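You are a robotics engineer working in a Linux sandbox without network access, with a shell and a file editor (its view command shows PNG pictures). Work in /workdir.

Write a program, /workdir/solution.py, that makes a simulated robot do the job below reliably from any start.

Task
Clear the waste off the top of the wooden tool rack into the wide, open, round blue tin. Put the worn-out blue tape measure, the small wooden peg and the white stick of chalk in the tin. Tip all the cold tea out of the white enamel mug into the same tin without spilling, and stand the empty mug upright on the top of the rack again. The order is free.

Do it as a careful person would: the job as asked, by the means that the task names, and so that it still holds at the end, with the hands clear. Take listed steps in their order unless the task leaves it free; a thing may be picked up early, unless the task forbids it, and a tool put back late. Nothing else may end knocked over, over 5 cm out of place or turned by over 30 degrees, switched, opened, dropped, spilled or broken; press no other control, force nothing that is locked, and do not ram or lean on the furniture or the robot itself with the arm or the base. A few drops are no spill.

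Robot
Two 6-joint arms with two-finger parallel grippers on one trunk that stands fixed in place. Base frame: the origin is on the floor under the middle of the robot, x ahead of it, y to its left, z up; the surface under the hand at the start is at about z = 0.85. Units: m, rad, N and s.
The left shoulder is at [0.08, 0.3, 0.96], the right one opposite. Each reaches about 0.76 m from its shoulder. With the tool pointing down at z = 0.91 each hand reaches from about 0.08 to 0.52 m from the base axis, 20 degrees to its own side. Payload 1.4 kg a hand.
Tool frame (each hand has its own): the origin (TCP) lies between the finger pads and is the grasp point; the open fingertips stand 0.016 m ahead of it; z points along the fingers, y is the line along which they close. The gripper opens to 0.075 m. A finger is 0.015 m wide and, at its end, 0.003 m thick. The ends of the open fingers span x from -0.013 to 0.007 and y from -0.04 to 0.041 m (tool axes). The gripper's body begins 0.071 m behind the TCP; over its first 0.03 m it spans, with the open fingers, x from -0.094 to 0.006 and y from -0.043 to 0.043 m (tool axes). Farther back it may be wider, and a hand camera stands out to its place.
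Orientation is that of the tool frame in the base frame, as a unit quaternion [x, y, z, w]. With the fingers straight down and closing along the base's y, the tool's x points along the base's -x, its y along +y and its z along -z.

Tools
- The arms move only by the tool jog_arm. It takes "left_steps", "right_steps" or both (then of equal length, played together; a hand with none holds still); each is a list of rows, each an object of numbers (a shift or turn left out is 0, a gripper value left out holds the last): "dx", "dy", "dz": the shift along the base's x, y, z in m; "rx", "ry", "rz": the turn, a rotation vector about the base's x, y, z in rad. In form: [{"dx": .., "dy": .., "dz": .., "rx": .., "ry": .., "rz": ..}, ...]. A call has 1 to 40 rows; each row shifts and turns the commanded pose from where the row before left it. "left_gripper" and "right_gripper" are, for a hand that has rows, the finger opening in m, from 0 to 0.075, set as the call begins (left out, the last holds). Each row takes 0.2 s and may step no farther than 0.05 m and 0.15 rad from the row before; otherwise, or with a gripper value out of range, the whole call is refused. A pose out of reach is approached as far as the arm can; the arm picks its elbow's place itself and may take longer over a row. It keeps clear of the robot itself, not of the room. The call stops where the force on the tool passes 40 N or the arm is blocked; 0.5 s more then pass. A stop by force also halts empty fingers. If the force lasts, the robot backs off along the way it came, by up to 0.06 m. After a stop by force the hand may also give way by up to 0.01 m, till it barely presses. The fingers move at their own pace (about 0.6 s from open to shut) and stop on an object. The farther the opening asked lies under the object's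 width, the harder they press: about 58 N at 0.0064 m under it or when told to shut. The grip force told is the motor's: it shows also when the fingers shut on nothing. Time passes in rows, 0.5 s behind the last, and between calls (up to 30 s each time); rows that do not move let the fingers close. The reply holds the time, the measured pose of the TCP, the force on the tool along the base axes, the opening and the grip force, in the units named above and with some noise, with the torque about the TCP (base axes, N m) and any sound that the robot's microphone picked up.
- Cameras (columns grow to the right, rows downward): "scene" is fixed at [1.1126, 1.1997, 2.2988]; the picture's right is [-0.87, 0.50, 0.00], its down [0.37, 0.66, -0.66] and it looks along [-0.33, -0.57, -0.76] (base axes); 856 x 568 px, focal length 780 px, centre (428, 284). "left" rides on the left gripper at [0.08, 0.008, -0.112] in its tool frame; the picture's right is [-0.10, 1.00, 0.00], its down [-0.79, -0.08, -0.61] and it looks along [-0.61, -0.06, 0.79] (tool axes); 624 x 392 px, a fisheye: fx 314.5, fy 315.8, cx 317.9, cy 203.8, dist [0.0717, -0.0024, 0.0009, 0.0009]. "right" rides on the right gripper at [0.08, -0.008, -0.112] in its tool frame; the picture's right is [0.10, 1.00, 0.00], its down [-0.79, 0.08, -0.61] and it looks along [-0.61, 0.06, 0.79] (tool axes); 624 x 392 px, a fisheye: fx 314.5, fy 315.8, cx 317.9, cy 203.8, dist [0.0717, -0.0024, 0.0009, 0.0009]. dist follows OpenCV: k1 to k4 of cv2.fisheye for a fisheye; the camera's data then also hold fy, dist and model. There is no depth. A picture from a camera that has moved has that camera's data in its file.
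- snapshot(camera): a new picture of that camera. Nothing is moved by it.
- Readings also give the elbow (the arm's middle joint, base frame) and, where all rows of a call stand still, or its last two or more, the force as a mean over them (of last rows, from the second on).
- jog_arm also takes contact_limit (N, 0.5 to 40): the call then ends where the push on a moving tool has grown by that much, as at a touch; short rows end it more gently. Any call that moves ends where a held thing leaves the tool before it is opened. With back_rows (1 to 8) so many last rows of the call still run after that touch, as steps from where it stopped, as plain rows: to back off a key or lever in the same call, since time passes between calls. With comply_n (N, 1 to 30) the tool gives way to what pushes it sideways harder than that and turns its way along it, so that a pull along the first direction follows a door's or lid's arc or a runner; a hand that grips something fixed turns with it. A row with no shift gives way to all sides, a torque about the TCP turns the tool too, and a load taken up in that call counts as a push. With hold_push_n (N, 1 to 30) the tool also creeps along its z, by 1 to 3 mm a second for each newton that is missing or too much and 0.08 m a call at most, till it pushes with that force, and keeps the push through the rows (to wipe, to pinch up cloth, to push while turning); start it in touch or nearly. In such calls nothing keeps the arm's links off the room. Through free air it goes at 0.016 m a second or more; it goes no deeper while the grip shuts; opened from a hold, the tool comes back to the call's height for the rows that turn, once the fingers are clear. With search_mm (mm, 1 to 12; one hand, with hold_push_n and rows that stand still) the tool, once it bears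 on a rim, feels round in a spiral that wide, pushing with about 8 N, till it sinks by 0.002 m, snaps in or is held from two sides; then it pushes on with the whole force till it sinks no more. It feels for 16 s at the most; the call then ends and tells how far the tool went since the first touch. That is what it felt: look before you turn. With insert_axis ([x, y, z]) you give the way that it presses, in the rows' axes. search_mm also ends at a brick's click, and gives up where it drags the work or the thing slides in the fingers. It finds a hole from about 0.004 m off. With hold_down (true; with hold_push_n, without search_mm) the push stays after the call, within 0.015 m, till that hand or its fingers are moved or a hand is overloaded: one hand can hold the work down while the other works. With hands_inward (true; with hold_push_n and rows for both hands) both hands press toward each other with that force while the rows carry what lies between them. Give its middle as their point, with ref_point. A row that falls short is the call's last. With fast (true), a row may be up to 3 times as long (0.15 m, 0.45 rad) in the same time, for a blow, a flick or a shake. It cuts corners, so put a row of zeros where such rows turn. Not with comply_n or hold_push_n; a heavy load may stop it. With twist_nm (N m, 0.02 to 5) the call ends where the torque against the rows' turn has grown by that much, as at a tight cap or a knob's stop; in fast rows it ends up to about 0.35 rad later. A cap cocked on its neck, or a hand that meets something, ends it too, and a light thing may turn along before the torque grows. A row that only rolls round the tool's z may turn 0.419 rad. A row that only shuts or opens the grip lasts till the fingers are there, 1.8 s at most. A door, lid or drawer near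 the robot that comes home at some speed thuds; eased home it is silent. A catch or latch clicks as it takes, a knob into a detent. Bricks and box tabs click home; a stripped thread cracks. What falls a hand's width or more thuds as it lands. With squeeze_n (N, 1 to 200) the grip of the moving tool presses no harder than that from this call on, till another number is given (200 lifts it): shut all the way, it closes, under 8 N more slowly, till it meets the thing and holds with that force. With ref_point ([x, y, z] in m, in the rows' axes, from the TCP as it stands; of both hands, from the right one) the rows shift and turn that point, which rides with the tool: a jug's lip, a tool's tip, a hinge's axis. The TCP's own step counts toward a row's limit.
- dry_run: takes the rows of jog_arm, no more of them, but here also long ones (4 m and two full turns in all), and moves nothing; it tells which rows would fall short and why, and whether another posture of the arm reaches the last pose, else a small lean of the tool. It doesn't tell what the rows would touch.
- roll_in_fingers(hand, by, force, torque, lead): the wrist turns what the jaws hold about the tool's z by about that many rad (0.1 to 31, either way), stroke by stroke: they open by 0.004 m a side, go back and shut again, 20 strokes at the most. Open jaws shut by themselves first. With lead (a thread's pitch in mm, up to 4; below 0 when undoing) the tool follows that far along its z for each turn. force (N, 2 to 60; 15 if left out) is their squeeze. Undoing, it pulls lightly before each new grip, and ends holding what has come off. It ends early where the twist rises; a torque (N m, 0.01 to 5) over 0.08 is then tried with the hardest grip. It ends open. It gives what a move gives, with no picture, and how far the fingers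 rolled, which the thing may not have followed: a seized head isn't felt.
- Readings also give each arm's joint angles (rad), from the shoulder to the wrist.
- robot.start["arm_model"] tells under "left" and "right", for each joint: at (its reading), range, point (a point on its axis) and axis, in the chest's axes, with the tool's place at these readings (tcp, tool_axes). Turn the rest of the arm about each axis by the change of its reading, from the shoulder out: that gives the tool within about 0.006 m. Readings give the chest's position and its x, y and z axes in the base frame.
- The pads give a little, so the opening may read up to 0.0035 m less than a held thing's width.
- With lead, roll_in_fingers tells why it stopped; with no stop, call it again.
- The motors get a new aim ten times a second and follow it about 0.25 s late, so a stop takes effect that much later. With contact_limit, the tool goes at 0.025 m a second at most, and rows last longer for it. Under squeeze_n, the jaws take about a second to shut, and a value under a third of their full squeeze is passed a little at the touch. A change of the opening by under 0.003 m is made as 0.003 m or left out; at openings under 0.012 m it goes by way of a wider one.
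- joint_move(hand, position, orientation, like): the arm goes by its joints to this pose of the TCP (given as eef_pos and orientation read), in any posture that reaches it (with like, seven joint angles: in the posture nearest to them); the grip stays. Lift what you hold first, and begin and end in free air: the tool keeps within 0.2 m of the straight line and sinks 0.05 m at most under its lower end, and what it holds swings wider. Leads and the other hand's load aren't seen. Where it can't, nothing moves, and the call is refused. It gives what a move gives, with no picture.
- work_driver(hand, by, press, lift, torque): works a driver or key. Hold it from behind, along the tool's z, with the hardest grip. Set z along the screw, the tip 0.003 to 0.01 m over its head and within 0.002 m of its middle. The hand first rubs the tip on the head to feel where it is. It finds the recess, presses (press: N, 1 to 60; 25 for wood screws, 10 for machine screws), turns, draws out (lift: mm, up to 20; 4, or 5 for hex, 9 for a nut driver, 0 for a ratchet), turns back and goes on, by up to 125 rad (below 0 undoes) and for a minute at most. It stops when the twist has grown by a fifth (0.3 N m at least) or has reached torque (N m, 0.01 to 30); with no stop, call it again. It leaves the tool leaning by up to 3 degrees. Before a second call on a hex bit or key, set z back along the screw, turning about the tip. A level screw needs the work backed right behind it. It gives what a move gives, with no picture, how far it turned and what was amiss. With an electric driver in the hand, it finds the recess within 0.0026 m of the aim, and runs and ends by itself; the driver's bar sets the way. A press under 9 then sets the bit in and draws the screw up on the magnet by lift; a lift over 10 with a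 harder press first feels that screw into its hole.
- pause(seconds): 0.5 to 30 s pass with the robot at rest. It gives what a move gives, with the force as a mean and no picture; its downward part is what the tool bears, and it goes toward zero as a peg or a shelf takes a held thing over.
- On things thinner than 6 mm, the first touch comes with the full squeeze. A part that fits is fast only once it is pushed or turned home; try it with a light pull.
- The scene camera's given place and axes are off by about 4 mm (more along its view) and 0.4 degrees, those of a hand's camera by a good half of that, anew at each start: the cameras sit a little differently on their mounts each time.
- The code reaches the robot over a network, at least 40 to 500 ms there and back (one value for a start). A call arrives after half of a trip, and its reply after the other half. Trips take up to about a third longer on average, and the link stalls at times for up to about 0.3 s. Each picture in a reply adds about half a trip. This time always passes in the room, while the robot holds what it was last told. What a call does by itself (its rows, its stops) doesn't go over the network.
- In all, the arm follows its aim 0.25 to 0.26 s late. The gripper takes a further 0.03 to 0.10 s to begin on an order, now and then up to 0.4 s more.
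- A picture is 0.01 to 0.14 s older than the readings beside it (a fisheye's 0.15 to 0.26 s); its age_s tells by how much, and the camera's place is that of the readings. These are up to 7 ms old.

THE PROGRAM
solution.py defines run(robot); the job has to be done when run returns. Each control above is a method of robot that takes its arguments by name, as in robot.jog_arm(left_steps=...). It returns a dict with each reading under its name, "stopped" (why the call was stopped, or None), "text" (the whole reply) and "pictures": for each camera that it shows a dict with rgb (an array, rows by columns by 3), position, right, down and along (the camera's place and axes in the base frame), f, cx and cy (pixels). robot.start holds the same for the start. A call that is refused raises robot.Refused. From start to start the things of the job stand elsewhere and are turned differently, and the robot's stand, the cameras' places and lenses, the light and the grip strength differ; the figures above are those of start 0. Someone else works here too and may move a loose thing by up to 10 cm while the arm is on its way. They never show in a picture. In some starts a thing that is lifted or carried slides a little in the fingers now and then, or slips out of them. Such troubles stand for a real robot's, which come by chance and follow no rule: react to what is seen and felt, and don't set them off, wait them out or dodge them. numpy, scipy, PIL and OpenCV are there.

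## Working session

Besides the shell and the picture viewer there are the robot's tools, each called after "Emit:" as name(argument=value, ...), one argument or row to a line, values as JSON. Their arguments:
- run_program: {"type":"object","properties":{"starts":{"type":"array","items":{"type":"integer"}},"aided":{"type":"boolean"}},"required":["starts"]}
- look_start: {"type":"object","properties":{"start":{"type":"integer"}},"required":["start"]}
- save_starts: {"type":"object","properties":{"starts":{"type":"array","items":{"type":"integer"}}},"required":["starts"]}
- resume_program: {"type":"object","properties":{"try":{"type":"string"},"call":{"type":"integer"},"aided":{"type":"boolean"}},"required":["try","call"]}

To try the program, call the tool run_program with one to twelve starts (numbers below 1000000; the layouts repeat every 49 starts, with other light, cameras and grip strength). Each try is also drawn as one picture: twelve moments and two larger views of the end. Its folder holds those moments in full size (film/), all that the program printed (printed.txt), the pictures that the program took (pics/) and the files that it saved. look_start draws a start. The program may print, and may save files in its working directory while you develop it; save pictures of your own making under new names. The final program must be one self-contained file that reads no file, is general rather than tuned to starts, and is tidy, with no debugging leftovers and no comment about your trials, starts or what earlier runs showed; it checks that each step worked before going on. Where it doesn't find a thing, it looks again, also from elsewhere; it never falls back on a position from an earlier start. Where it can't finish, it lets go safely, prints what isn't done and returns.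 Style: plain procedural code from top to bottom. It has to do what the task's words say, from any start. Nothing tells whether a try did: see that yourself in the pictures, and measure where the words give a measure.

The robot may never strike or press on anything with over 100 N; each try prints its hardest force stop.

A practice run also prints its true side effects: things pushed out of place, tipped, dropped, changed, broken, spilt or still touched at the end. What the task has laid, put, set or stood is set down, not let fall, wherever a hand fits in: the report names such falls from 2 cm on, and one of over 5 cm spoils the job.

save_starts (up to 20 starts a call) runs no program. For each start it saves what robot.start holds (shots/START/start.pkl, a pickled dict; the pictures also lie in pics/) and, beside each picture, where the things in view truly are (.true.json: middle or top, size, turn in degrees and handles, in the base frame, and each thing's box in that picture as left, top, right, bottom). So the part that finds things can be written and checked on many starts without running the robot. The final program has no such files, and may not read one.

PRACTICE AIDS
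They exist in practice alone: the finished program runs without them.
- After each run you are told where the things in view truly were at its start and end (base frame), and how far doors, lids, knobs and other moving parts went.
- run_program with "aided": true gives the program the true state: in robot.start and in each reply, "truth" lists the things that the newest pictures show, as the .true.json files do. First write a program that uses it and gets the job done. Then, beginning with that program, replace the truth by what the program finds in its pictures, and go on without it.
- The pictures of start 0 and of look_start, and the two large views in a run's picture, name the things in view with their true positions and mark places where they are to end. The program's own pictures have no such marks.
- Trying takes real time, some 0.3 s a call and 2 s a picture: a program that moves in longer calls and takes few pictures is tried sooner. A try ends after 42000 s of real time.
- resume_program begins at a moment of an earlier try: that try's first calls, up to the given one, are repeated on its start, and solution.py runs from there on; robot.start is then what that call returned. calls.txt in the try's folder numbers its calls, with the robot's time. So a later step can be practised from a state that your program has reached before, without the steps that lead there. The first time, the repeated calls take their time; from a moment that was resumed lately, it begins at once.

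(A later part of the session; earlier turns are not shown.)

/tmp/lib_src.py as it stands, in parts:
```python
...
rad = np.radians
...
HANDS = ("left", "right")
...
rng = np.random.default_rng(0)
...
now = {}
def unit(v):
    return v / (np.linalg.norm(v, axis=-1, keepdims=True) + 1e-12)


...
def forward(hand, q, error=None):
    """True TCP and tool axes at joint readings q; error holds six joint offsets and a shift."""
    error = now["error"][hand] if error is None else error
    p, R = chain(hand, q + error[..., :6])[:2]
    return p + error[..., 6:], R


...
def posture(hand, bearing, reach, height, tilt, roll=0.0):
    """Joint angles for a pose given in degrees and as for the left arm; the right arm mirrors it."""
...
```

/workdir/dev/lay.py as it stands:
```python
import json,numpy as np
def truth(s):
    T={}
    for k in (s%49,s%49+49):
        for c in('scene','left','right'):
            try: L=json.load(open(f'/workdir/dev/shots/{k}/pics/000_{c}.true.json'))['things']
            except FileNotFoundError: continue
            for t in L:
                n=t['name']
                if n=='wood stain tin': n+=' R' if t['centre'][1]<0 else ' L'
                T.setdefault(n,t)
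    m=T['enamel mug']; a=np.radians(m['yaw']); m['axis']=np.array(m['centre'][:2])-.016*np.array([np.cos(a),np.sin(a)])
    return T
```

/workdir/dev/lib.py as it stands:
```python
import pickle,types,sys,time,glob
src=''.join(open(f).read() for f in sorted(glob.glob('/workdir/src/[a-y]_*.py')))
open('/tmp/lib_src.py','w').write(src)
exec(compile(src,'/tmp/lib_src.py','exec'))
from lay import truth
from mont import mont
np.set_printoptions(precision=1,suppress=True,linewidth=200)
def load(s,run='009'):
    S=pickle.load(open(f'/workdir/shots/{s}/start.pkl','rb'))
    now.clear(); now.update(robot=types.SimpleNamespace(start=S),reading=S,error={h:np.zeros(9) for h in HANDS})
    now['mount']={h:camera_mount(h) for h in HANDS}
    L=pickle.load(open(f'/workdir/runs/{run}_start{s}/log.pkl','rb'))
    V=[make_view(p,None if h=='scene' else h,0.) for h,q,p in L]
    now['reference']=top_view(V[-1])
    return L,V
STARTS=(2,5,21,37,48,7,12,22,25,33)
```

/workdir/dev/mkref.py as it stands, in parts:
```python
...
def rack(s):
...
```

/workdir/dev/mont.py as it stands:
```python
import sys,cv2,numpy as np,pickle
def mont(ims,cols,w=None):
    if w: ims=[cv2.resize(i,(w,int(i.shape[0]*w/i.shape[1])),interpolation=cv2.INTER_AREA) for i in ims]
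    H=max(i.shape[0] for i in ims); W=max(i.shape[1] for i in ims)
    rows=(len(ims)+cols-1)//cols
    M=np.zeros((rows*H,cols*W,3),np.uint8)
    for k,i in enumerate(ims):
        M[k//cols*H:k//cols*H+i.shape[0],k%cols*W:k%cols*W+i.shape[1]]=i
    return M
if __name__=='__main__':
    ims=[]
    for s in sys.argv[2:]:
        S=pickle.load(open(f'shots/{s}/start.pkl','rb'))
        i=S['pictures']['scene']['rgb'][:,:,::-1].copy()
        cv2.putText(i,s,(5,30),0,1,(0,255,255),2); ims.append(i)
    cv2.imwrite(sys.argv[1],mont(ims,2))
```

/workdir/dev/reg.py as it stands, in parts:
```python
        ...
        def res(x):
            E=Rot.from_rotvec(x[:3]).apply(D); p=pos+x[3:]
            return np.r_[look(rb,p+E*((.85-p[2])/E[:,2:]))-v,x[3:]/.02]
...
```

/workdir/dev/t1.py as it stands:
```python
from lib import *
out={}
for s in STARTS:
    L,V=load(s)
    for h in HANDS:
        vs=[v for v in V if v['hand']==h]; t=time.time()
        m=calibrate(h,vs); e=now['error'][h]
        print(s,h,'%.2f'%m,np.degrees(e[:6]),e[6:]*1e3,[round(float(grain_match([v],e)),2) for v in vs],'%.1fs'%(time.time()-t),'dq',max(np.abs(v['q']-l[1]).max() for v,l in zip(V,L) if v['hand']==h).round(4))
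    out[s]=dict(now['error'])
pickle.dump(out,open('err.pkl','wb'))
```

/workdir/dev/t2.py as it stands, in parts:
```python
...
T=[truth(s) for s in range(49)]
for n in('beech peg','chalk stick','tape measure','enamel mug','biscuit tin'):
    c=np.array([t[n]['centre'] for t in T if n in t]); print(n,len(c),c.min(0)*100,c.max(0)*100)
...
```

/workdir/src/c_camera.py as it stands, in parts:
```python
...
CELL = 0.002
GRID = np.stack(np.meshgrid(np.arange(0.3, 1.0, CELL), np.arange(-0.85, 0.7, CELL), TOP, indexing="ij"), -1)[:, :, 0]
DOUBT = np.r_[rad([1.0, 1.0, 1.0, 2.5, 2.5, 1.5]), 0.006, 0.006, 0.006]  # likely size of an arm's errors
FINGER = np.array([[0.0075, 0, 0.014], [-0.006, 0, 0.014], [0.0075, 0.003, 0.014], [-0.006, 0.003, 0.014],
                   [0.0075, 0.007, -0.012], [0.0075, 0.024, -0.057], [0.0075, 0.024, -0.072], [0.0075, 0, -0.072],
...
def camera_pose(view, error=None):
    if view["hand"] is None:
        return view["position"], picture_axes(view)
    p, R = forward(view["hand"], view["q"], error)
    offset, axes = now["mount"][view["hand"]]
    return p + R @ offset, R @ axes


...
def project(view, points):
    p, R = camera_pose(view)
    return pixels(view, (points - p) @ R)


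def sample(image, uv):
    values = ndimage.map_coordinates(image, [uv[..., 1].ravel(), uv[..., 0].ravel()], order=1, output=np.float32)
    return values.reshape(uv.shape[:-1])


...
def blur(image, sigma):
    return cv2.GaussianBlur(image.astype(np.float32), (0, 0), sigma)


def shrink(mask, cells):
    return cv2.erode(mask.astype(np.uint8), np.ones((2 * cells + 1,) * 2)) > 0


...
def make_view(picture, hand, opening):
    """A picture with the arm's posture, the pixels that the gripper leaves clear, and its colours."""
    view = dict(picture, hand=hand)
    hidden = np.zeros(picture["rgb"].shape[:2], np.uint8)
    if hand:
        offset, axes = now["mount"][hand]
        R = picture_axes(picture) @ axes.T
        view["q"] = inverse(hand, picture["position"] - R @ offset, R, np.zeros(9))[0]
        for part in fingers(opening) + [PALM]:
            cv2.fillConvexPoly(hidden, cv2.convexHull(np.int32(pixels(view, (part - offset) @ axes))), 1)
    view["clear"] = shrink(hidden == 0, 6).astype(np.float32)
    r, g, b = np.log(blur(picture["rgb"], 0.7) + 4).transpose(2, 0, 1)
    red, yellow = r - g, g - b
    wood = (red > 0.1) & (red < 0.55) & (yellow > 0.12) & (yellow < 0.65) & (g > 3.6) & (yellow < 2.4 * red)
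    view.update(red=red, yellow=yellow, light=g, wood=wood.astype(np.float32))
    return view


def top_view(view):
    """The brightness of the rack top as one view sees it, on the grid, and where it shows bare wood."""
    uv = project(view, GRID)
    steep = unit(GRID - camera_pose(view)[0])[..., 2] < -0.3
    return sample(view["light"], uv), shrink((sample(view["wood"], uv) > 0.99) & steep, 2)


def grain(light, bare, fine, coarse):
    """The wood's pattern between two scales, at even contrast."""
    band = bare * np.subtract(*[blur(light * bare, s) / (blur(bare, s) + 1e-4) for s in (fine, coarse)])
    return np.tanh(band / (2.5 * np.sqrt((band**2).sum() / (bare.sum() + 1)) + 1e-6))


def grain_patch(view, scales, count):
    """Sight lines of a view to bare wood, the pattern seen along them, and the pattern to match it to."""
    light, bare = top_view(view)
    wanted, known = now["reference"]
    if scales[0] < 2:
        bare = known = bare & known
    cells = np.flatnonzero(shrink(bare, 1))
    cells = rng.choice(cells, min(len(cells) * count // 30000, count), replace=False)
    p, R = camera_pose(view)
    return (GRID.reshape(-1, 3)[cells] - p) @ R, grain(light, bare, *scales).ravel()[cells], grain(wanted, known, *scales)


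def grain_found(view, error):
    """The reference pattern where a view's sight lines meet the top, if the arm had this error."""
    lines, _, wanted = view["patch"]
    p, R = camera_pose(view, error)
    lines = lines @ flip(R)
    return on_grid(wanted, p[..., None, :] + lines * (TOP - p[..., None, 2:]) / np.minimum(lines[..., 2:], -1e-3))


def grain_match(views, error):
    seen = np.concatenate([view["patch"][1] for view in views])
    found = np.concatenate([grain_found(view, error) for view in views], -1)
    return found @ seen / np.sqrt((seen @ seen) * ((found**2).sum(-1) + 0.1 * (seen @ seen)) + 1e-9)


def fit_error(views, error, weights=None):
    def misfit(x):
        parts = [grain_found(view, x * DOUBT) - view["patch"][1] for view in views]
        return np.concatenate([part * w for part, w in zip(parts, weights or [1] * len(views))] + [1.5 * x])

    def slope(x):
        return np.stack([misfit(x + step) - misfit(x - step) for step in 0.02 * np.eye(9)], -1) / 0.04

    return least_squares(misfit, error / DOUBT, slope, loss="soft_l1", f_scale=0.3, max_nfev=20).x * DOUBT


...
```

View /workdir/dev/m1.png

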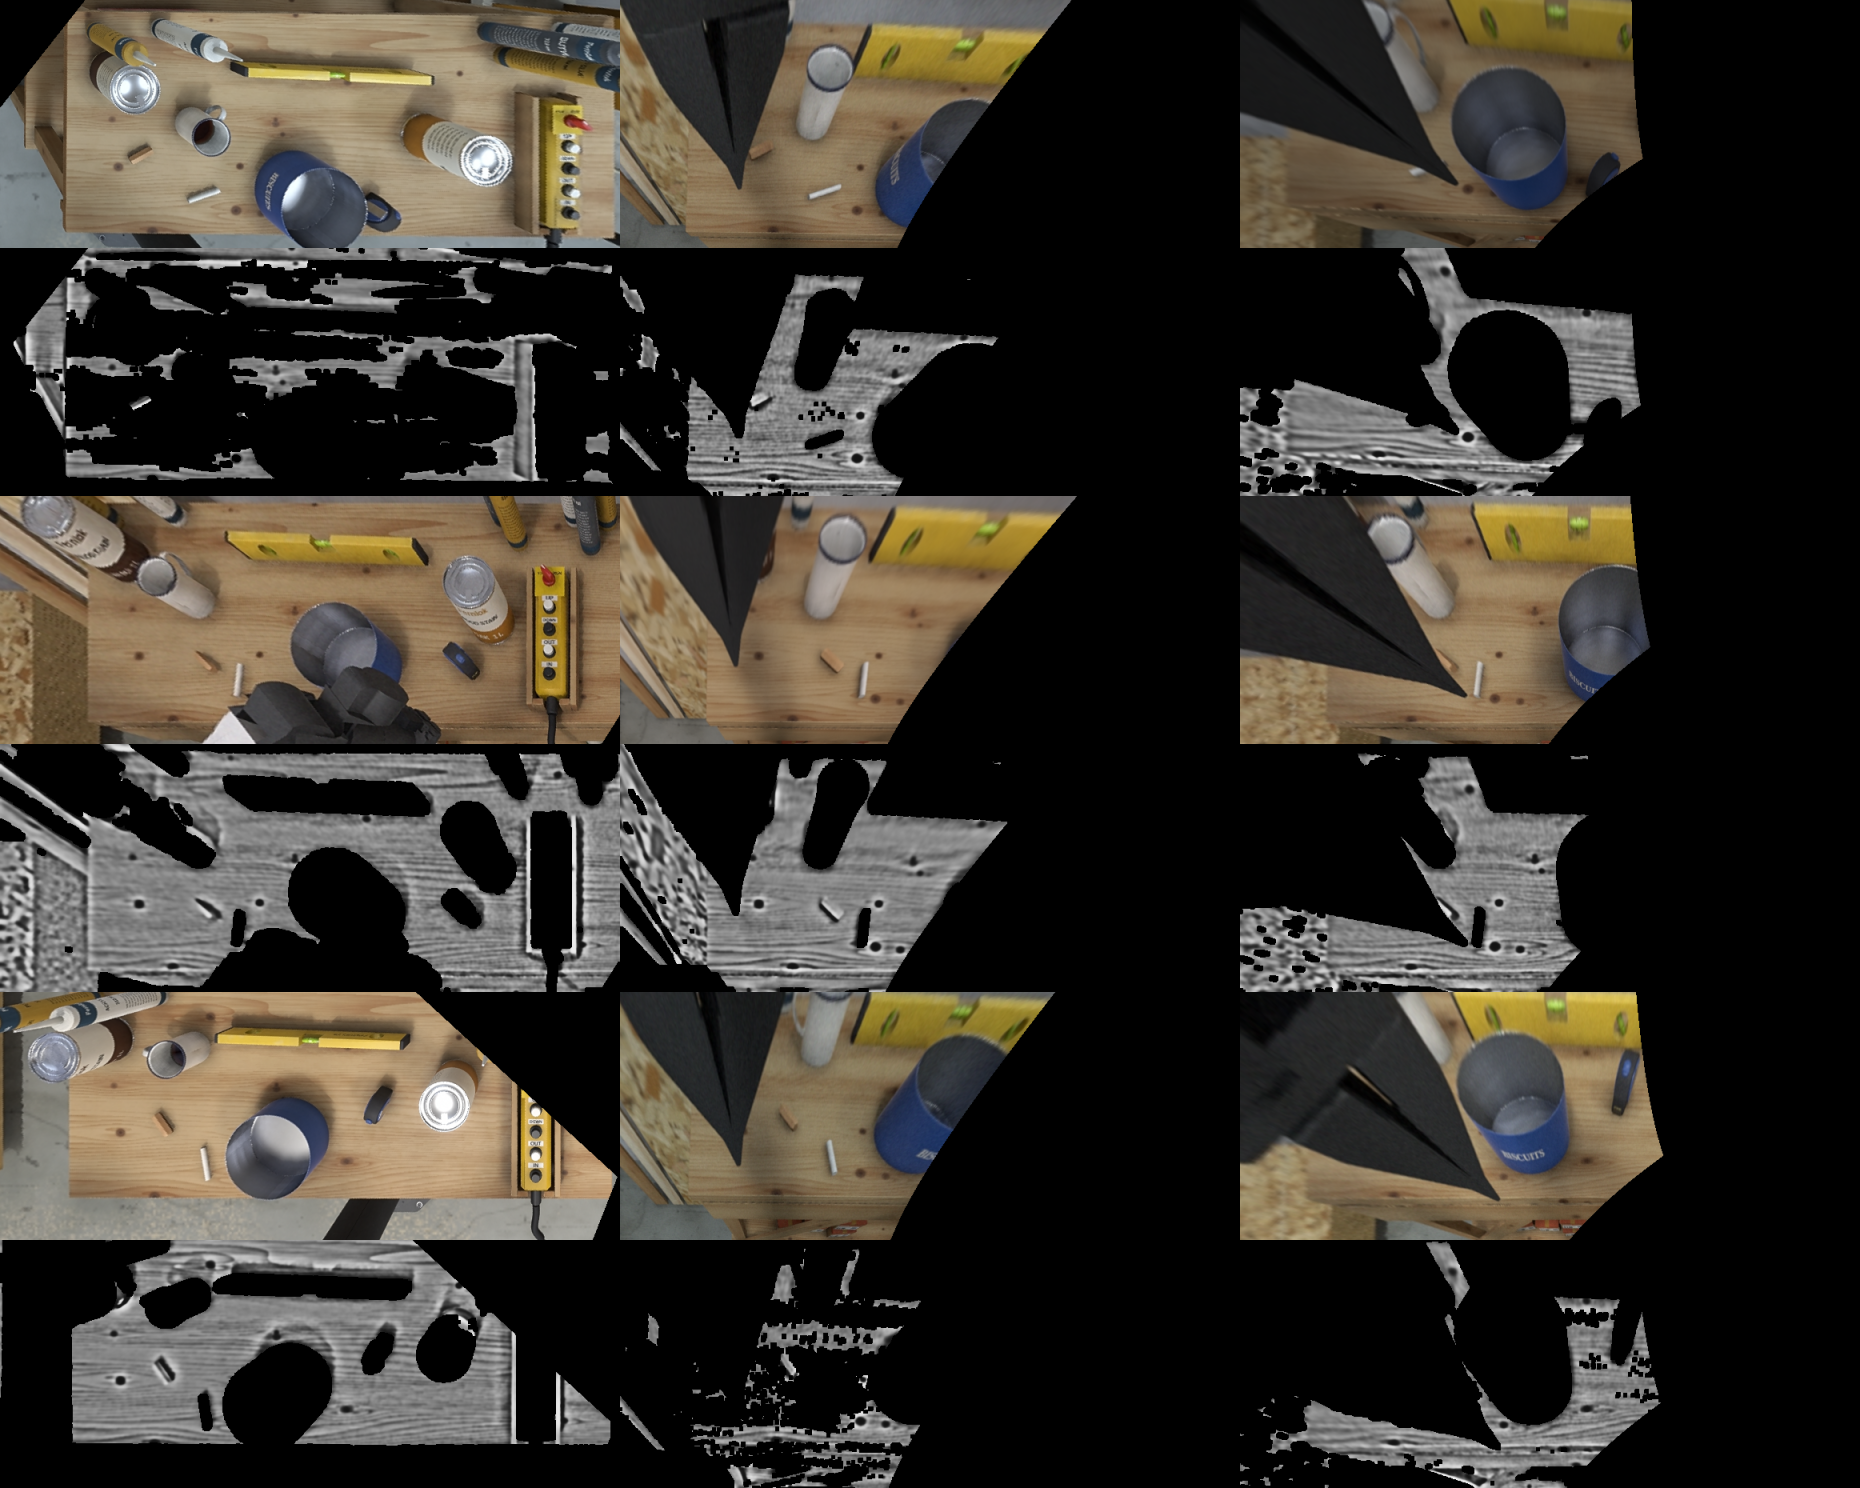

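```bash
cd /workdir; python - <<'E'
s=open('src/c_camera.py').read()
a=s.index('    r, g, b = np.log(blur(picture'); b=s.index('def grain(')
s=s[:a]+'''    r, g, b = np.log(blur(picture["rgb"], 0.7) + 4).transpose(2, 0, 1)
    middle = project(view, GRID[70:250:2, 180:640:2])
    tones = np.stack([sample(tone, middle).ravel() for tone in (r - g, g - b, g)], -1)
    tones = tones[(tones[:, 0] > 0.03) & (tones[:, 1] > 0.08) & (tones[:, 1] < 0.7) & (tones[:, 2] > 3.6)]
    pine = np.median(tones, 0) if len(tones) > 200 else np.array([0.25, 0.38, 4.7])
    red, yellow, light = r - g - pine[0], g - b - pine[1], g - pine[2]
    warmth = (red + yellow) / (pine[0] + pine[1]) + 1  # 0 for grey, 1 for the pine top, below 0 for blue
    wood = (warmth > 0.62) & (yellow < 0.17 + 0.5 * np.maximum(red, 0)) & (red > -0.12) & (red < 0.4) & (light > -1.1)
    view.update(red=red, yellow=yellow, light=light, warmth=warmth, wood=wood.astype(np.float32))
    return view


def top_view(view):
    """The brightness of the rack top as one view sees it, on the grid, and where it shows bare wood."""
    uv = project(view, GRID)
    steep = unit(GRID - camera_pose(view)[0])[..., 2] < -0.35
    return sample(view["light"], uv), shrink((sample(view["wood"], uv) > 0.9) & steep & on_rack(GRID, 0.01), 2)


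def on_rack(points, margin):
    return (np.abs(points[..., :2] - now["rack"]) < RACK / 2 - margin).all(-1)


def find_rack(views):
    """The middle of the rectangle that has most wood just inside its edges and least just outside."""
    wood = sum(sample(view["wood"], project(view, GRID)) for view in views)
    sizes = [np.int32((RACK + 2 * margin) / CELL) for margin in (-0.03, 0.0, 0.03)]
    inner, whole, outer = [cv2.boxFilter(wood, -1, tuple(size[::-1]), normalize=False, borderType=0) for size in sizes]
    return GRID.reshape(-1, 3)[np.argmax((whole - inner) - (outer - whole) + 0.1 * whole), :2]


'''+s[b:]
s=s.replace("DOUBT = ","RACK = np.array([0.48, 1.12])\nDOUBT = ")
open('src/c_camera.py','w').write(s)
s=open('dev/lib.py').read()
s=s.replace("    now['reference']=","    now['rack']=find_rack(V[-1:])\n    now['reference']=")
open('dev/lib.py','w').write(s)
E
cd dev; cat > t5.py <<'E'
from lib import *
for s in range(60):
    S=pickle.load(open(f'/workdir/shots/{s}/start.pkl','rb')); v=make_view(S['pictures']['scene'],None,0)
    d=(find_rack([v])-truth(s)['tool rack top']['top'][:2])*1e3 if 'tool rack top' in truth(s) else np.zeros(2)
    print(s,d.round(),end=' ')
E
python t5.py; echo; python t1.py
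```

```text
0 [ 70. 240.] 1 [-44. 122.] 2 [-50. 128.] 3 [  30. -126.] 4 [-40. 108.] 5 [-30. 108.] 6 [ 42. 290.] 7 [ 32. -78.] 8 [0. 0.] 9 [30. 76.] 10 [ -22. -126.] 11 [-48. 130.] 12 [ 72. 230.] 13 [ -24. -114.] 14 [-38. 118.] 15 [-110. -140.] 16 [-48. 120.] 17 [-40. 126.] 18 [-50. 116.] 19 [ 26. 114.] 20 [106. 172.] 21 [ 18. -90.] 22 [ 42. 120.] 23 [  26. -114.] 24 [40. 76.] 25 [-36. 116.] 26 [ 32. -90.] 27 [  22. -116.] 28 [  24. -120.] 29 [ 90. 120.] 30 [0. 0.] 31 [ -40. -128.] 32 [-40. -88.] 33 [-36. 140.] 34 [36. 62.] 35 [0. 0.] 36 [-40.  78.] 37 [ 30. -90.] 38 [-42. -90.] 39 [-44. -90.] 40 [ -42. -124.] 41 [ 34. 128.] 42 [-44. 126.] 43 [-32. -90.] 44 [ 44. 122.] 45 [-24. 126.] 46 [-30. -88.] 47 [-110. -116.] 48 [118. 142.] 49 [-22. 124.] 50 [-52.  56.] 51 [-32. 134.] 52 [ -32. -140.] 53 [-42. -90.] 54 [ -48. -128.] 55 [  20. -110.] 56 [  44. -112.] 57 [0. 0.] 58 [ -30. -106.] 59 [ 34. 114.] 
2 left 0.69 [ 0.1  0.5 -1.7  2.6  3.  -0.2] [-10.1   0.   -1. ] [0.73, 0.66, 0.63, 0.75, 0.68] 6.0s dq 0.0157
2 right 0.66 [ 0.6  0.1 -0.8  0.9 -1.   1.9] [-9.   3.3 -1.6] [0.61, 0.69, 0.62, 0.71, 0.73] 5.6s dq 0.0074
5 left 0.78 [-0.4  0.8 -4.2  7.6 -0.3  0.5] [ 24.6  -7.3 -12.3] [0.59, 0.83, 0.78, 0.84, 0.85] 5.4s dq 0.0054
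5 right 0.78 [-0.2  0.7 -0.1  0.6  1.   1. ] [ 10.7 -15.5   0.9] [0.82, 0.67, 0.83, 0.84, 0.72] 5.2s dq 0.0138
21 left 0.72 [-0.4  1.8 -1.9  3.2  1.4  2.1] [-1.   3.4  5.9] [0.66, 0.63, 0.78, 0.8, 0.77] 4.6s dq 0.0132
21 right 0.69 [ 1.1  0.6 -3.6  1.2 -1.7 -1. ] [-13.4   3.1 -10.9] [0.45, 0.67, 0.72, 0.87, 0.85] 5.7s dq 0.0093
37 left 0.57 [-0.3  1.3 -6.5  2.8 -0.5  1.2] [ -5.7   7.6 -13.1] [0.58, 0.54, 0.73, 0.47, 0.53] 5.3s dq 0.0036
37 right 0.72 [ 0.1  0.7 -6.5  3.   0.3 -3.1] [ -3.8   2.6 -18.4] [0.5, 0.77, 0.75, 0.8, 0.81] 4.9s dq 0.0085
48 left 0.55 [-2.2  1.7 -4.   4.9  3.  -4.6] [13.3  0.3  0.1] [0.51, 0.63, 0.58, 0.43, 0.64] 5.0s dq 0.0073
48 right 0.80 [-0.2  1.  -2.7  3.8  0.9  0.3] [ 10.4 -13.2  -3.5] [0.81, 0.76, 0.81, 0.73, 0.88] 4.7s dq 0.0058
7 left 0.68 [-0.4  1.  -4.9  5.2 -0.2 -3. ] [ 7.3  3.8 -9.7] [0.66, 0.64, 0.69, 0.79, 0.61] 5.4s dq 0.0033
7 right 0.70 [-0.6  0.6 -4.6  3.9  0.2 -0.1] [ -0.5  -1.1 -10.7] [0.6, 0.76, 0.7, 0.77, 0.7] 5.4s dq 0.0042
12 left 0.45 [-1.4  1.  -1.4  1.7  0.3 -0.8] [-12.3  14.2  10.4] [0.31, 0.66, 0.45, 0.27, 0.84] 4.7s dq 0.0037
12 right 0.77 [-1.1  1.1 -0.  -3.8  2.4 -1.9] [-39.6  -1.3  15.9] [0.82, 0.76, 0.77, 0.66, 0.87] 4.3s dq 0.0059
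22 left 0.77 [-0.8  0.7 -4.   2.4  0.1 -0.6] [-5.1  5.4 -7.3] [0.68, 0.84, 0.65, 0.84, 0.83] 5.7s dq 0.0076
22 right 0.76 [-0.7 -0.2  1.4 -3.2  1.4  0.6] [-15.3  -4.2   5.9] [0.83, 0.75, 0.78, 0.78, 0.64] 5.5s dq 0.0085
25 left 0.63 [-0.4  0.4 -0.1 -1.3  0.3 -0.9] [ 1.1 -1.7  2.8] [0.64, 0.57, 0.7, 0.68, 0.55] 5.5s dq 0.0117
25 right 0.62 [-0.1  0.7 -2.1  4.7  0.7 -2.1] [14.3 -6.  -3. ] [0.78, 0.69, 0.61, 0.68, 0.31] 5.6s dq 0.0072
33 left 0.58 [-0.8  0.9 -6.9 10.5  2.8 -2.7] [ 24.5  -6.8 -24.9] [0.59, 0.63, 0.6, 0.46, 0.63] 6.3s dq 0.0052
33 right 0.80 [-0.2  1.1 -3.5  5.3 -1.9 -0.1] [ 9.8  9.1 -9.4] [0.78, 0.83, 0.83, 0.73, 0.82] 4.9s dq 0.0056
```

```bash
cd /workdir; sed -i 's/RACK = np.array(\[0.48, 1.12\])/RACK = np.array([0.56, 1.36])/; s/np.arange(0.3, 1.0, CELL), np.arange(-0.85, 0.7, CELL)/np.arange(0.26, 1.04, CELL), np.arange(-0.94, 0.8, CELL)/; s/GRID\[70:250:2, 180:640:2\]/GRID[90:270:2, 220:680:2]/' src/c_camera.py; cd dev; python t5.py; echo; python t1.py
```

```text
0 [ 30. 176.] 1 [-4. 10.] 2 [-10. 320.] 3 [-10.  -4.] 4 [ -4. 270.] 5 [  6. -12.] 6 [  6. 270.] 7 [-6. 42.] 8 [0. 0.] 9 [-10.   4.] 10 [12. -8.] 11 [-8.  4.] 12 [32.  0.] 13 [6. 6.] 14 [-4.  4.] 15 [-14.  10.] 16 [-6. -8.] 17 [2. 6.] 18 [-10. 270.] 19 [-14. -20.] 20 [ 6. -2.] 21 [-22.   6.] 22 [-4.  0.] 23 [-12.  10.] 24 [ 2. 20.] 25 [ 4. -2.] 26 [-8. -8.] 27 [-20.   4.] 28 [-18.   2.] 29 [-2.  0.] 30 [0. 0.] 31 [ -4. -10.] 32 [-4. 30.] 33 [2. 0.] 34 [-2.  4.] 35 [0. 0.] 36 [-4.  0.] 37 [-8.  0.] 38 [ -6. -20.] 39 [-4.  6.] 40 [ 0. -2.] 41 [-6.  6.] 42 [ -4. 270.] 43 [4. 8.] 44 [ 2. -6.] 45 [14.  2.] 46 [ 6. 32.] 47 [-16.   4.] 48 [  6. -10.] 49 [ 14. 220.] 50 [-14.  -2.] 51 [  8. 320.] 52 [  0. -30.] 53 [-4. 30.] 54 [-12. -10.] 55 [-20.  10.] 56 [4. 4.] 57 [0. 0.] 58 [ 4. 14.] 59 [-6. -6.]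 
2 left 0.61 [ 0.3  0.5 -1.4  2.3  2.9 -0. ] [-10.4  -1.9   0.1] [0.58, 0.62, 0.53, 0.68, 0.68] 5.6s dq 0.0157
2 right 0.63 [ 0.9  0.2 -1.9  1.8 -1.1  2.2] [-8.   1.  -6.1] [0.44, 0.66, 0.58, 0.71, 0.75] 5.6s dq 0.0074
5 left 0.75 [-0.5  1.1 -5.3  8.2 -0.3  0.5] [ 23.9  -6.4 -14.8] [0.61, 0.78, 0.73, 0.82, 0.83] 7.0s dq 0.0054
5 right 0.75 [-0.2  0.9  0.6 -0.3  0.9  1.1] [  8.1 -15.5   5. ] [0.7, 0.66, 0.8, 0.83, 0.75] 6.3s dq 0.0138
21 left 0.73 [-0.4  2.1 -3.2  4.1  1.4  2.2] [-2.5  2.2  1.4] [0.63, 0.75, 0.7, 0.8, 0.75] 7.3s dq 0.0132
21 right 0.74 [ 1.   0.8 -3.4  0.8 -1.8 -1.1] [-15.3   3.4  -9.1] [0.52, 0.84, 0.73, 0.85, 0.77] 6.4s dq 0.0093
37 left 0.62 [ 0.   0.7 -5.2  2.1 -0.5  1.3] [ -5.6   2.7 -12.6] [0.58, 0.56, 0.74, 0.63, 0.6] 5.4s dq 0.0036
37 right 0.71 [-0.4  0.3 -5.1  2.2  0.5 -3.4] [ -4.9   6.1 -13.7] [0.51, 0.79, 0.68, 0.79, 0.8] 6.1s dq 0.0085
48 left 0.57 [-1.5  0.8 -2.6  4.2  3.1 -4.3] [14.4 -8.  -1.7] [0.51, 0.69, 0.5, 0.57, 0.59] 5.7s dq 0.0073
48 right 0.75 [-0.1  0.9 -1.8  3.   0.7  0.5] [ 10.5 -14.4  -0.9] [0.63, 0.77, 0.79, 0.73, 0.84] 6.1s dq 0.0058
7 left 0.63 [-0.2  1.3 -5.   5.  -0.3 -2.8] [ 4.8  3.1 -8. ] [0.57, 0.63, 0.7, 0.62, 0.67] 6.8s dq 0.0033
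7 right 0.69 [-0.5  0.6 -3.5  3.   0.1 -0. ] [-0.3 -1.  -5.6] [0.59, 0.71, 0.76, 0.74, 0.66] 6.7s dq 0.0042
12 left 0.63 [-1.2  0.3 -0.3  1.4  0.6 -0.9] [-10.1   9.9   9.8] [0.49, 0.64, 0.63, 0.61, 0.82] 7.4s dq 0.0037
12 right 0.72 [-1.3  1.  -1.9 -1.9  2.5 -2. ] [-37.    0.4   6.4] [0.67, 0.79, 0.7, 0.65, 0.83] 6.6s dq 0.0059
22 left 0.71 [-0.9  0.5 -2.8  1.3  0.2 -0.7] [-6.2  7.1 -2.4] [0.67, 0.67, 0.58, 0.81, 0.82] 7.9s dq 0.0076
22 right 0.71 [-0.7 -0.4  0.4 -2.1  1.3  0.6] [-13.6  -2.9   1. ] [0.75, 0.74, 0.75, 0.75, 0.56] 9.8s dq 0.0085
25 left 0.58 [-0.7  0.   0.5 -1.4  0.5 -1.2] [ 4.2 -1.8  4.1] [0.57, 0.41, 0.71, 0.67, 0.51] 7.1s dq 0.0117
25 right 0.48 [ 0.2  0.5 -3.6  6.6  0.6 -1.8] [ 20.9  -1.8 -13.4] [0.45, 0.64, 0.53, 0.55, 0.25] 7.6s dq 0.0072
33 left 0.63 [-0.7  1.1 -6.9 10.3  2.8 -2.6] [ 22.7  -6.3 -24.1] [0.63, 0.61, 0.6, 0.65, 0.68] 6.2s dq 0.0052
33 right 0.76 [-0.4  1.2 -3.5  5.2 -1.9 -0.1] [ 9.  10.  -8.2] [0.68, 0.81, 0.78, 0.72, 0.81] 7.3s dq 0.0056
```

```bash
cd /workdir; python - <<'E'
s=open('src/c_camera.py').read()
s=s.replace('''    wood = sum(sample(view["wood"], project(view, GRID)) for view in views)''','''    wood = sum(sample(view["wood"] - 0.6 * view["clear"], project(view, GRID)) for view in views)''')
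s=s.replace("(outer - whole) + 0.1 * whole","(outer - whole) + 0.3 * whole")
a=s.index('def fit_error(');
s=s[:a]+'''def fit_errors(views, error, rounds=8):
    """Gauss-Newton for the arm's errors and, held near them, those at each single view."""
    count = len(views)
    x = np.array([error] + [view.get("error", error) for view in views]) / DOUBT
    ties = np.c_[np.ones(count), -np.eye(count)]
    prior = np.kron(ties.T @ ties, np.diag((DOUBT / SLACK) ** 2)) + np.diag(np.arange(x.size) < 9)
    for _ in range(rounds):
        matrix, pull = prior.copy(), prior @ x.ravel()
        for k, view in enumerate(views, 1):
            found = grain_found(view, (x[k] + 0.02 * np.vstack([np.zeros(9), np.eye(9), -np.eye(9)])) * DOUBT)
            misfit, slope = found[0] - view["patch"][1], (found[1:10] - found[10:]) / 0.04
            weighted = slope * 0.15 / (1 + (misfit / 0.35) ** 2)
            matrix[9 * k:9 * k + 9, 9 * k:9 * k + 9] += weighted @ slope.T
            pull[9 * k:9 * k + 9] += weighted @ misfit
        x -= 1.4 * np.linalg.solve(matrix, pull).reshape(x.shape)
    return x * DOUBT


def refit(hand, views, fresh):
    """Fit the arm to its views again, with ever finer grain for the fresh ones."""
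    for scales in ((2.5, 10), (1.5, 7), (1.0, 5)):
        for view in fresh:
            view["patch"] = grain_patch(view, scales, 5000)
        errors = fit_errors(views, now["error"][hand])
        now["error"][hand] = errors[0]
        for view, error in zip(views, errors[1:]):
            view["error"] = error


def calibrate(hand, views):
    """Find the arm's errors from scratch. Returns how well the grain then matches, from 0 to 1."""
    for view in views:
        view.pop("error", None)
        view["patch"] = grain_patch(view, (3, 12), 700)
    trials = rng.normal(size=(4000, 9)) * DOUBT
    for spread in (0.3, 0.15, 0.0):
        best = trials[np.argsort(-grain_match(views, trials))[:20]]
        trials = np.vstack([best, np.repeat(best, 60, 0) + rng.normal(size=(1200, 9)) * DOUBT * spread])
    now["error"][hand] = best[0]
    refit(hand, views, views)
    return np.mean([grain_match([view], view["error"]) for view in views])
'''
s=s.replace('''    p, R = forward(view["hand"], view["q"], error)''','''    p, R = forward(view["hand"], view["q"], view.get("error") if error is None else error)''')
s=s.replace("FINGER = ","SLACK = np.r_[rad([0.15, 0.15, 0.2, 0.3, 0.3, 0.3]), 0.001, 0.001, 0.001]  # and how they vary from pose to pose\nFINGER = ",1)
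s=s.replace("rad([1.0, 1.0, 1.0, 2.5, 2.5, 1.5]), 0.006, 0.006, 0.006]","rad([0.8, 0.8, 1.0, 2.8, 2.2, 2.0]), 0.01, 0.008, 0.006]")
open('src/c_camera.py','w').write(s)
E
cd dev; python t5.py; echo; cat > t1.py <<'E'
from lib import *
from mkref import rack
ref=pickle.load(open('ref.pkl','rb'))
out={}
for s in STARTS:
    L,V=load(s); res={}
    for mode in('true','own'):
        if mode=='true':
            own=now['reference']; P=GRID-rack(s); uv=(P[...,1::-1]-[-.8,.3])/.002
            now['reference']=(sample(ref[0],uv),sample(ref[1],uv)>.99)
        else: now['reference']=own
        for h in HANDS:
            vs=[v for v in V if v['hand']==h]; t=time.time(); now['error'][h]=np.zeros(9)
            m=calibrate(h,vs); e=now['error'][h]
            low=[posture(h,*a) for a in((0,.38,.86,10),(-25,.5,.86,25),(-40,.6,.88,40))]
            res[mode,h]=(m,e,np.array([forward(h,q)[0] for q in low]),np.array([camera_pose(v)[0] for v in vs]),np.array([v['error']-e for v in vs]),[forward(h,q,np.zeros(9))[0] for q in low])
    for h in HANDS:
        a,b=res['true',h],res['own',h]
        d=(b[2]-b[5])-(a[2]-a[5]); dc=b[3]-a[3]
        print(s,h[0],'%.2f %.2f'%(a[0],b[0]),np.degrees(a[1][:6]),a[1][6:]*1e3,'own',np.degrees(b[1][:6]),'camdz',dc[:,2]*1e3,'lowdz',d[:,2]*1e3,'dxy',(d[:,:2].mean(0)-dc[:,:2].mean(0))*1e3,'slack',np.degrees(a[4][:,:6].std(0)).max().round(2))
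    out[s]=(dict(now['error']),[v.get('error') for v in V])
pickle.dump(out,open('err.pkl','wb'))
E
time python t1.py
```

```text
0 [ 30. 176.] 1 [-4. 10.] 2 [-10.  10.] 3 [-10.  -6.] 4 [ -2. -18.] 5 [  6. -12.] 6 [  6. 234.] 7 [-6. 42.] 8 [0. 0.] 9 [-10.   4.] 10 [12. -8.] 11 [-8.  6.] 12 [ 32. 182.] 13 [  6. 174.] 14 [-4.  4.] 15 [-14.   8.] 16 [-6. -8.] 17 [2. 6.] 18 [-10.  -2.] 19 [-16. 826.] 20 [ 8. -2.] 21 [-24.   6.] 22 [-4. -2.] 23 [ -12. -224.] 24 [  2. 194.] 25 [ 4. -2.] 26 [-8. -8.] 27 [-20.   4.] 28 [-18.   0.] 29 [-2.  0.] 30 [0. 0.] 31 [-4. -8.] 32 [-4. 28.] 33 [2. 0.] 34 [0. 4.] 35 [0. 0.] 36 [-4.  2.] 37 [-8.  0.] 38 [ -6. -20.] 39 [-4.  6.] 40 [ 0. -2.] 41 [-6.  6.] 42 [-4.  8.] 43 [4. 8.] 44 [ 2. -6.] 45 [16.  2.] 46 [ 6. 32.] 47 [-16.   4.] 48 [  6. -10.] 49 [14. -4.] 50 [-14.  -2.] 51 [ 8. 16.] 52 [  0. -28.] 53 [  -4. -178.] 54 [-12.  -8.] 55 [-20.  10.] 56 [4. 4.] 57 [0. 0.] 58 [ 4. 14.] 59 [-6. -6.] 
2 l 0.68 0.73 [-0.3  0.3 -0.4  1.5  3.1 -0.5] [ 2.  -6.4  0.6] own [-0.2 -0.  -0.4  1.6  3.  -0.4] camdz [-0.3  0.5  1.   1.5  1.9] lowdz [1.2 1.7 2. ] dxy [ 1.3 -0.1] slack 0.19
2 r 0.61 0.56 [-0.  -0.1  0.9 -0.9 -0.4  1.2] [-0.5 -2.   0.8] own [ 0.4 -0.4 -0.3  0.4 -0.3  1.6] camdz [-0.8 -0.4  0.3  0.3 -0.2] lowdz [0.  0.5 0.9] dxy [2.6 2. ] slack 0.14
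5 l 0.75 0.81 [-0.4  0.1  0.6  3.2 -0.   0.3] [10.9  1.5  2.5] own [-0.2  0.3  0.6  3.  -0.3  0.7] camdz [-1.1  0.7 -0.4 -1.  -0.7] lowdz [-0.6 -0.8 -1. ] dxy [-0.6 -0. ] slack 0.21
5 r 0.69 0.79 [-0.2  0.1  0.3  0.4  0.9  1. ] [ 3.1 -1.  -2.4] own [-0.3  0.3  0.4  0.3  0.6  1.1] camdz [2.3 1.3 0.8 2.5 1. ] lowdz [1.4 1.1 0.9] dxy [-0.2 -1.1] slack 0.14
21 l 0.72 0.81 [-0.6 -0.1  0.3  2.1  1.8  2.2] [ 9.4 -5.6  0.9] own [-0.4  0.1  0.1  2.2  1.7  2.2] camdz [ 0.5  0.5 -0.9 -1.  -1.5] lowdz [-0.7 -1.  -1.3] dxy [0.1 0.6] slack 0.24
21 r 0.67 0.75 [ 0.7  0.1  0.6 -3.  -1.6 -1.2] [-12.3  -0.6   1.3] own [ 0.9 -0.1 -0.5 -1.3 -1.7 -1.1] camdz [2.9 2.9 1.2 1.8 2. ] lowdz [2.2 2.2 2. ] dxy [2.4 0.9] slack 0.19
37 l 0.71 0.65 [-0.1 -0.1 -0.4 -2.1 -0.4  1.1] [-14.6   2.1   0.4] own [ 0.  -0.3  0.  -2.3 -0.4  1.3] camdz [-0.1  1.   0.3  0.9 -0. ] lowdz [0.7 0.9 1. ] dxy [-0.1  0.1] slack 0.22
37 r 0.68 0.75 [-0.  -0.5  0.3 -2.7  0.6 -3.3] [-11.9  -1.    1.3] own [ 0.  -0.7 -0.6 -1.5  0.4 -3. ] camdz [ 0.5 -0.   0.8  1.7  0.7] lowdz [0.9 1.1 1.3] dxy [2.9 0.1] slack 0.17
48 l 0.68 0.64 [-0.6  0.2  0.6  0.7  2.4 -3. ] [ 2.1 -0.1  4.6] own [-0.3  0.   0.   1.8  2.4 -3. ] camdz [1.6 2.1 1.7 2.7 1.9] lowdz [1.7 1.6 1.4] dxy [2.  0.6] slack 0.26
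48 r 0.71 0.79 [ 0.  -0.  -0.4  2.2  0.5  0.9] [ 6.5 -1.1 -2.9] own [-0.2  0.1  0.5  1.3  0.4  0.5] camdz [1.3 1.3 0.7 1.6 1.9] lowdz [1.3 0.9 0.7] dxy [-1.9 -1.1] slack 0.2
7 l 0.73 0.58 [ 0.1  0.1 -0.   0.6 -0.4 -2.5] [1.5 3.  1.9] own [ 0.2  0.1 -0.2  1.1 -0.3 -2.5] camdz [0.2 0.5 0.9 1.1 0.7] lowdz [0.6 0.5 0.4] dxy [0.6 0.1] slack 0.18
7 r 0.71 0.82 [ 0.1 -0.5  1.1 -0.8 -0.5  0.7] [-3.7  0.   6.7] own [-0.  -0.4 -0.4  0.6 -0.5  0.6] camdz [-1.6 -1.8 -1.1 -2.3 -0.7] lowdz [-1.6 -1.4 -1.2] dxy [3.6 0.7] slack 0.21
12 l 0.67 0.70 [-0.2 -0.1  0.3  0.4  0.3 -0.4] [-0.6  1.3  4.8] own [-0.3 -0.6 -0.9  2.1  0.4 -0. ] camdz [1.4 1.3 2.6 2.2 3.1] lowdz [2.4 2.9 3.2] dxy [ 3.9 -1.3] slack 0.19
12 r 0.64 0.77 [ 0.1 -0.5 -0.4 -2.3  2.  -1.3] [-10.6  -5.1  -2.4] own [-0.3 -0.4 -1.5 -1.4  1.8 -1.2] camdz [3.4 3.3 3.  4.  4. ] lowdz [3.5 3.4 3.2] dxy [ 2.8 -1.6] slack 0.12
22 l 0.72 0.80 [ 0.2  0.5  0.1 -2.  -0.1  0.1] [-9.3  1.   4.9] own [-0.2 -0.3 -0.1 -0.8  0.  -0. ] camdz [1.2 0.5 1.7 3.  2.7] lowdz [2.6 3.2 3.6] dxy [ 2.3 -0.9] slack 0.26
22 r 0.71 0.83 [-0.2 -0.3  0.4 -2.3  0.8  1. ] [-8.4 -0.4 -2.2] own [-0.3 -0.7  0.6 -1.9  0.6  1.1] camdz [2.1 2.3 1.5 1.6 2.6] lowdz [2.3 2.5 2.5] dxy [ 1.1 -1. ] slack 0.15
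25 l 0.64 0.63 [-0.3  0.2 -0.  -1.7  0.4 -0.9] [-5.3 -1.2 -0.3] own [-0.1 -0.1 -0.3 -0.8  0.4 -0.7] camdz [0.6 1.3 0.8 1.7 1.7] lowdz [1.3 1.4 1.5] dxy [ 1.7 -0. ] slack 0.14
25 r 0.61 0.65 [ 0.3 -0.1  0.6  2.4  0.2 -1.8] [ 7.8 -1.4  0.9] own [ 0.2  0.2  0.6  2.2  0.1 -1.6] camdz [-1.  -0.1 -1.7 -0.2 -0.4] lowdz [-1.  -1.3 -1.6] dxy [-0.6 -0.7] slack 0.19
33 l 0.73 0.65 [-0.1  0.2  0.4  3.5  2.5 -2.3] [10.3 -5.2  1.5] own [-0.3  0.3  0.5  3.6  2.4 -2.2] camdz [-0.8 -0.3 -0.8 -0.8 -2. ] lowdz [-1.2 -1.5 -1.8] dxy [-1.2 -0.5] slack 0.2
33 r 0.68 0.80 [ 0.4 -0.1  0.2  2.2 -1.9  0.2] [ 8.3  3.1 -2. ] own [ 0.3  0.6  0.   1.8 -2.1  0.4] camdz [ 0.1 -0.7 -2.  -0.6 -1.2] lowdz [-1.6 -2.4 -3.1] dxy [-1.5 -1.3] slack 0.17
real	2m27.463s
user	2m28.740s
sys	0m10.147s
```

```bash
cd /workdir; sed -i 's/rad(\[0.8, 0.8, 1.0, 2.8, 2.2, 2.0\]), 0.01, 0.008, 0.006\]/rad([0.6, 0.5, 0.6, 2.6, 2.0, 1.8]), 0.012, 0.01, 0.004]/' src/c_camera.py; cd dev; sed -i "s/find_rack(V\[-1:\])/find_rack(V)/" lib.py; cat >> lib.py <<'E'
def ready(s):
    L,V=load(s); e,ev=pickle.load(open('/workdir/dev/err.pkl','rb'))[s]; now['error']=dict(e)
    for v,x in zip(V,ev):
        if x is not None: v['error']=x
    now['rack']=find_rack(V); now['views']=V
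    return V
E
cat > t6.py <<'E'
from lib import *
from mkref import rack
out={}
for s in STARTS:
    L,V=load(s); c=rack(s)[:2]+[.65,-.15]; d0=(now['rack']-c)*1e3
    m=[calibrate(h,[v for v in V if v['hand']==h]) for h in HANDS]
    print(s,d0,(find_rack(V)-c)*1e3,np.round(m,2).tolist())
    out[s]=(dict(now['error']),[v.get('error') for v in V])
pickle.dump(out,open('err.pkl','wb'))
E
time python t6.py
cat > t7.py <<'E'
from lib import *
ims=[]
for s in STARTS:
    V=ready(s); T=truth(s); c=np.array(T['beech peg']['centre'])
    vs=[v for v in V if sample(v['clear'],project(v,c[None]))[0]>.9]
    vs=sorted(vs,key=lambda v:np.linalg.norm(camera_pose(v)[0]-c))[:2]
    for v in (vs+vs)[:2]:
        P=np.stack(np.meshgrid(np.arange(.07,-.07,-.001),np.arange(.07,-.07,-.001),0,indexing='ij'),-1)[:,:,0]+c; uv=project(v,P)
        rgb=np.stack([sample(v['rgb'][...,k],uv) for k in(2,1,0)],-1)
        g=lambda x:np.repeat(np.clip(x,0,255)[...,None],3,2)
        ims.append(np.hstack([rgb,g(128+sample(v['red'],uv)*600),g(128+sample(v['yellow'],uv)*600),g(128+sample(v['light'],uv)*200)]).astype(np.uint8))
cv2.imwrite('m1.png',mont(ims,2,700))
E
python t7.py
```

```text
2 [-8. 12.] [-14.  14.] [0.72, 0.56]
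5 [  6. -14.] [ -4. -14.] [0.8, 0.78]
21 [-38.   6.] [-24.   6.] [0.8, 0.75]
37 [-52. 766.] [ -8. 320.] [0.46, 0.71]
48 [ 10. -12.] [ -8. -12.] [0.64, 0.8]
7 [-20. 270.] [-14. 270.] [0.57, 0.83]
12 [-14. 894.] [-24.   6.] [0.54, 0.68]
22 [-44.   0.] [-12.   0.] [0.81, 0.84]
25 [-114.  182.] [-4.  6.] [0.65, 0.65]
33 [  4. 646.] [-12.  -2.] [0.56, 0.83]
real	1m15.649s
user	1m15.903s
sys	0m5.566s
```

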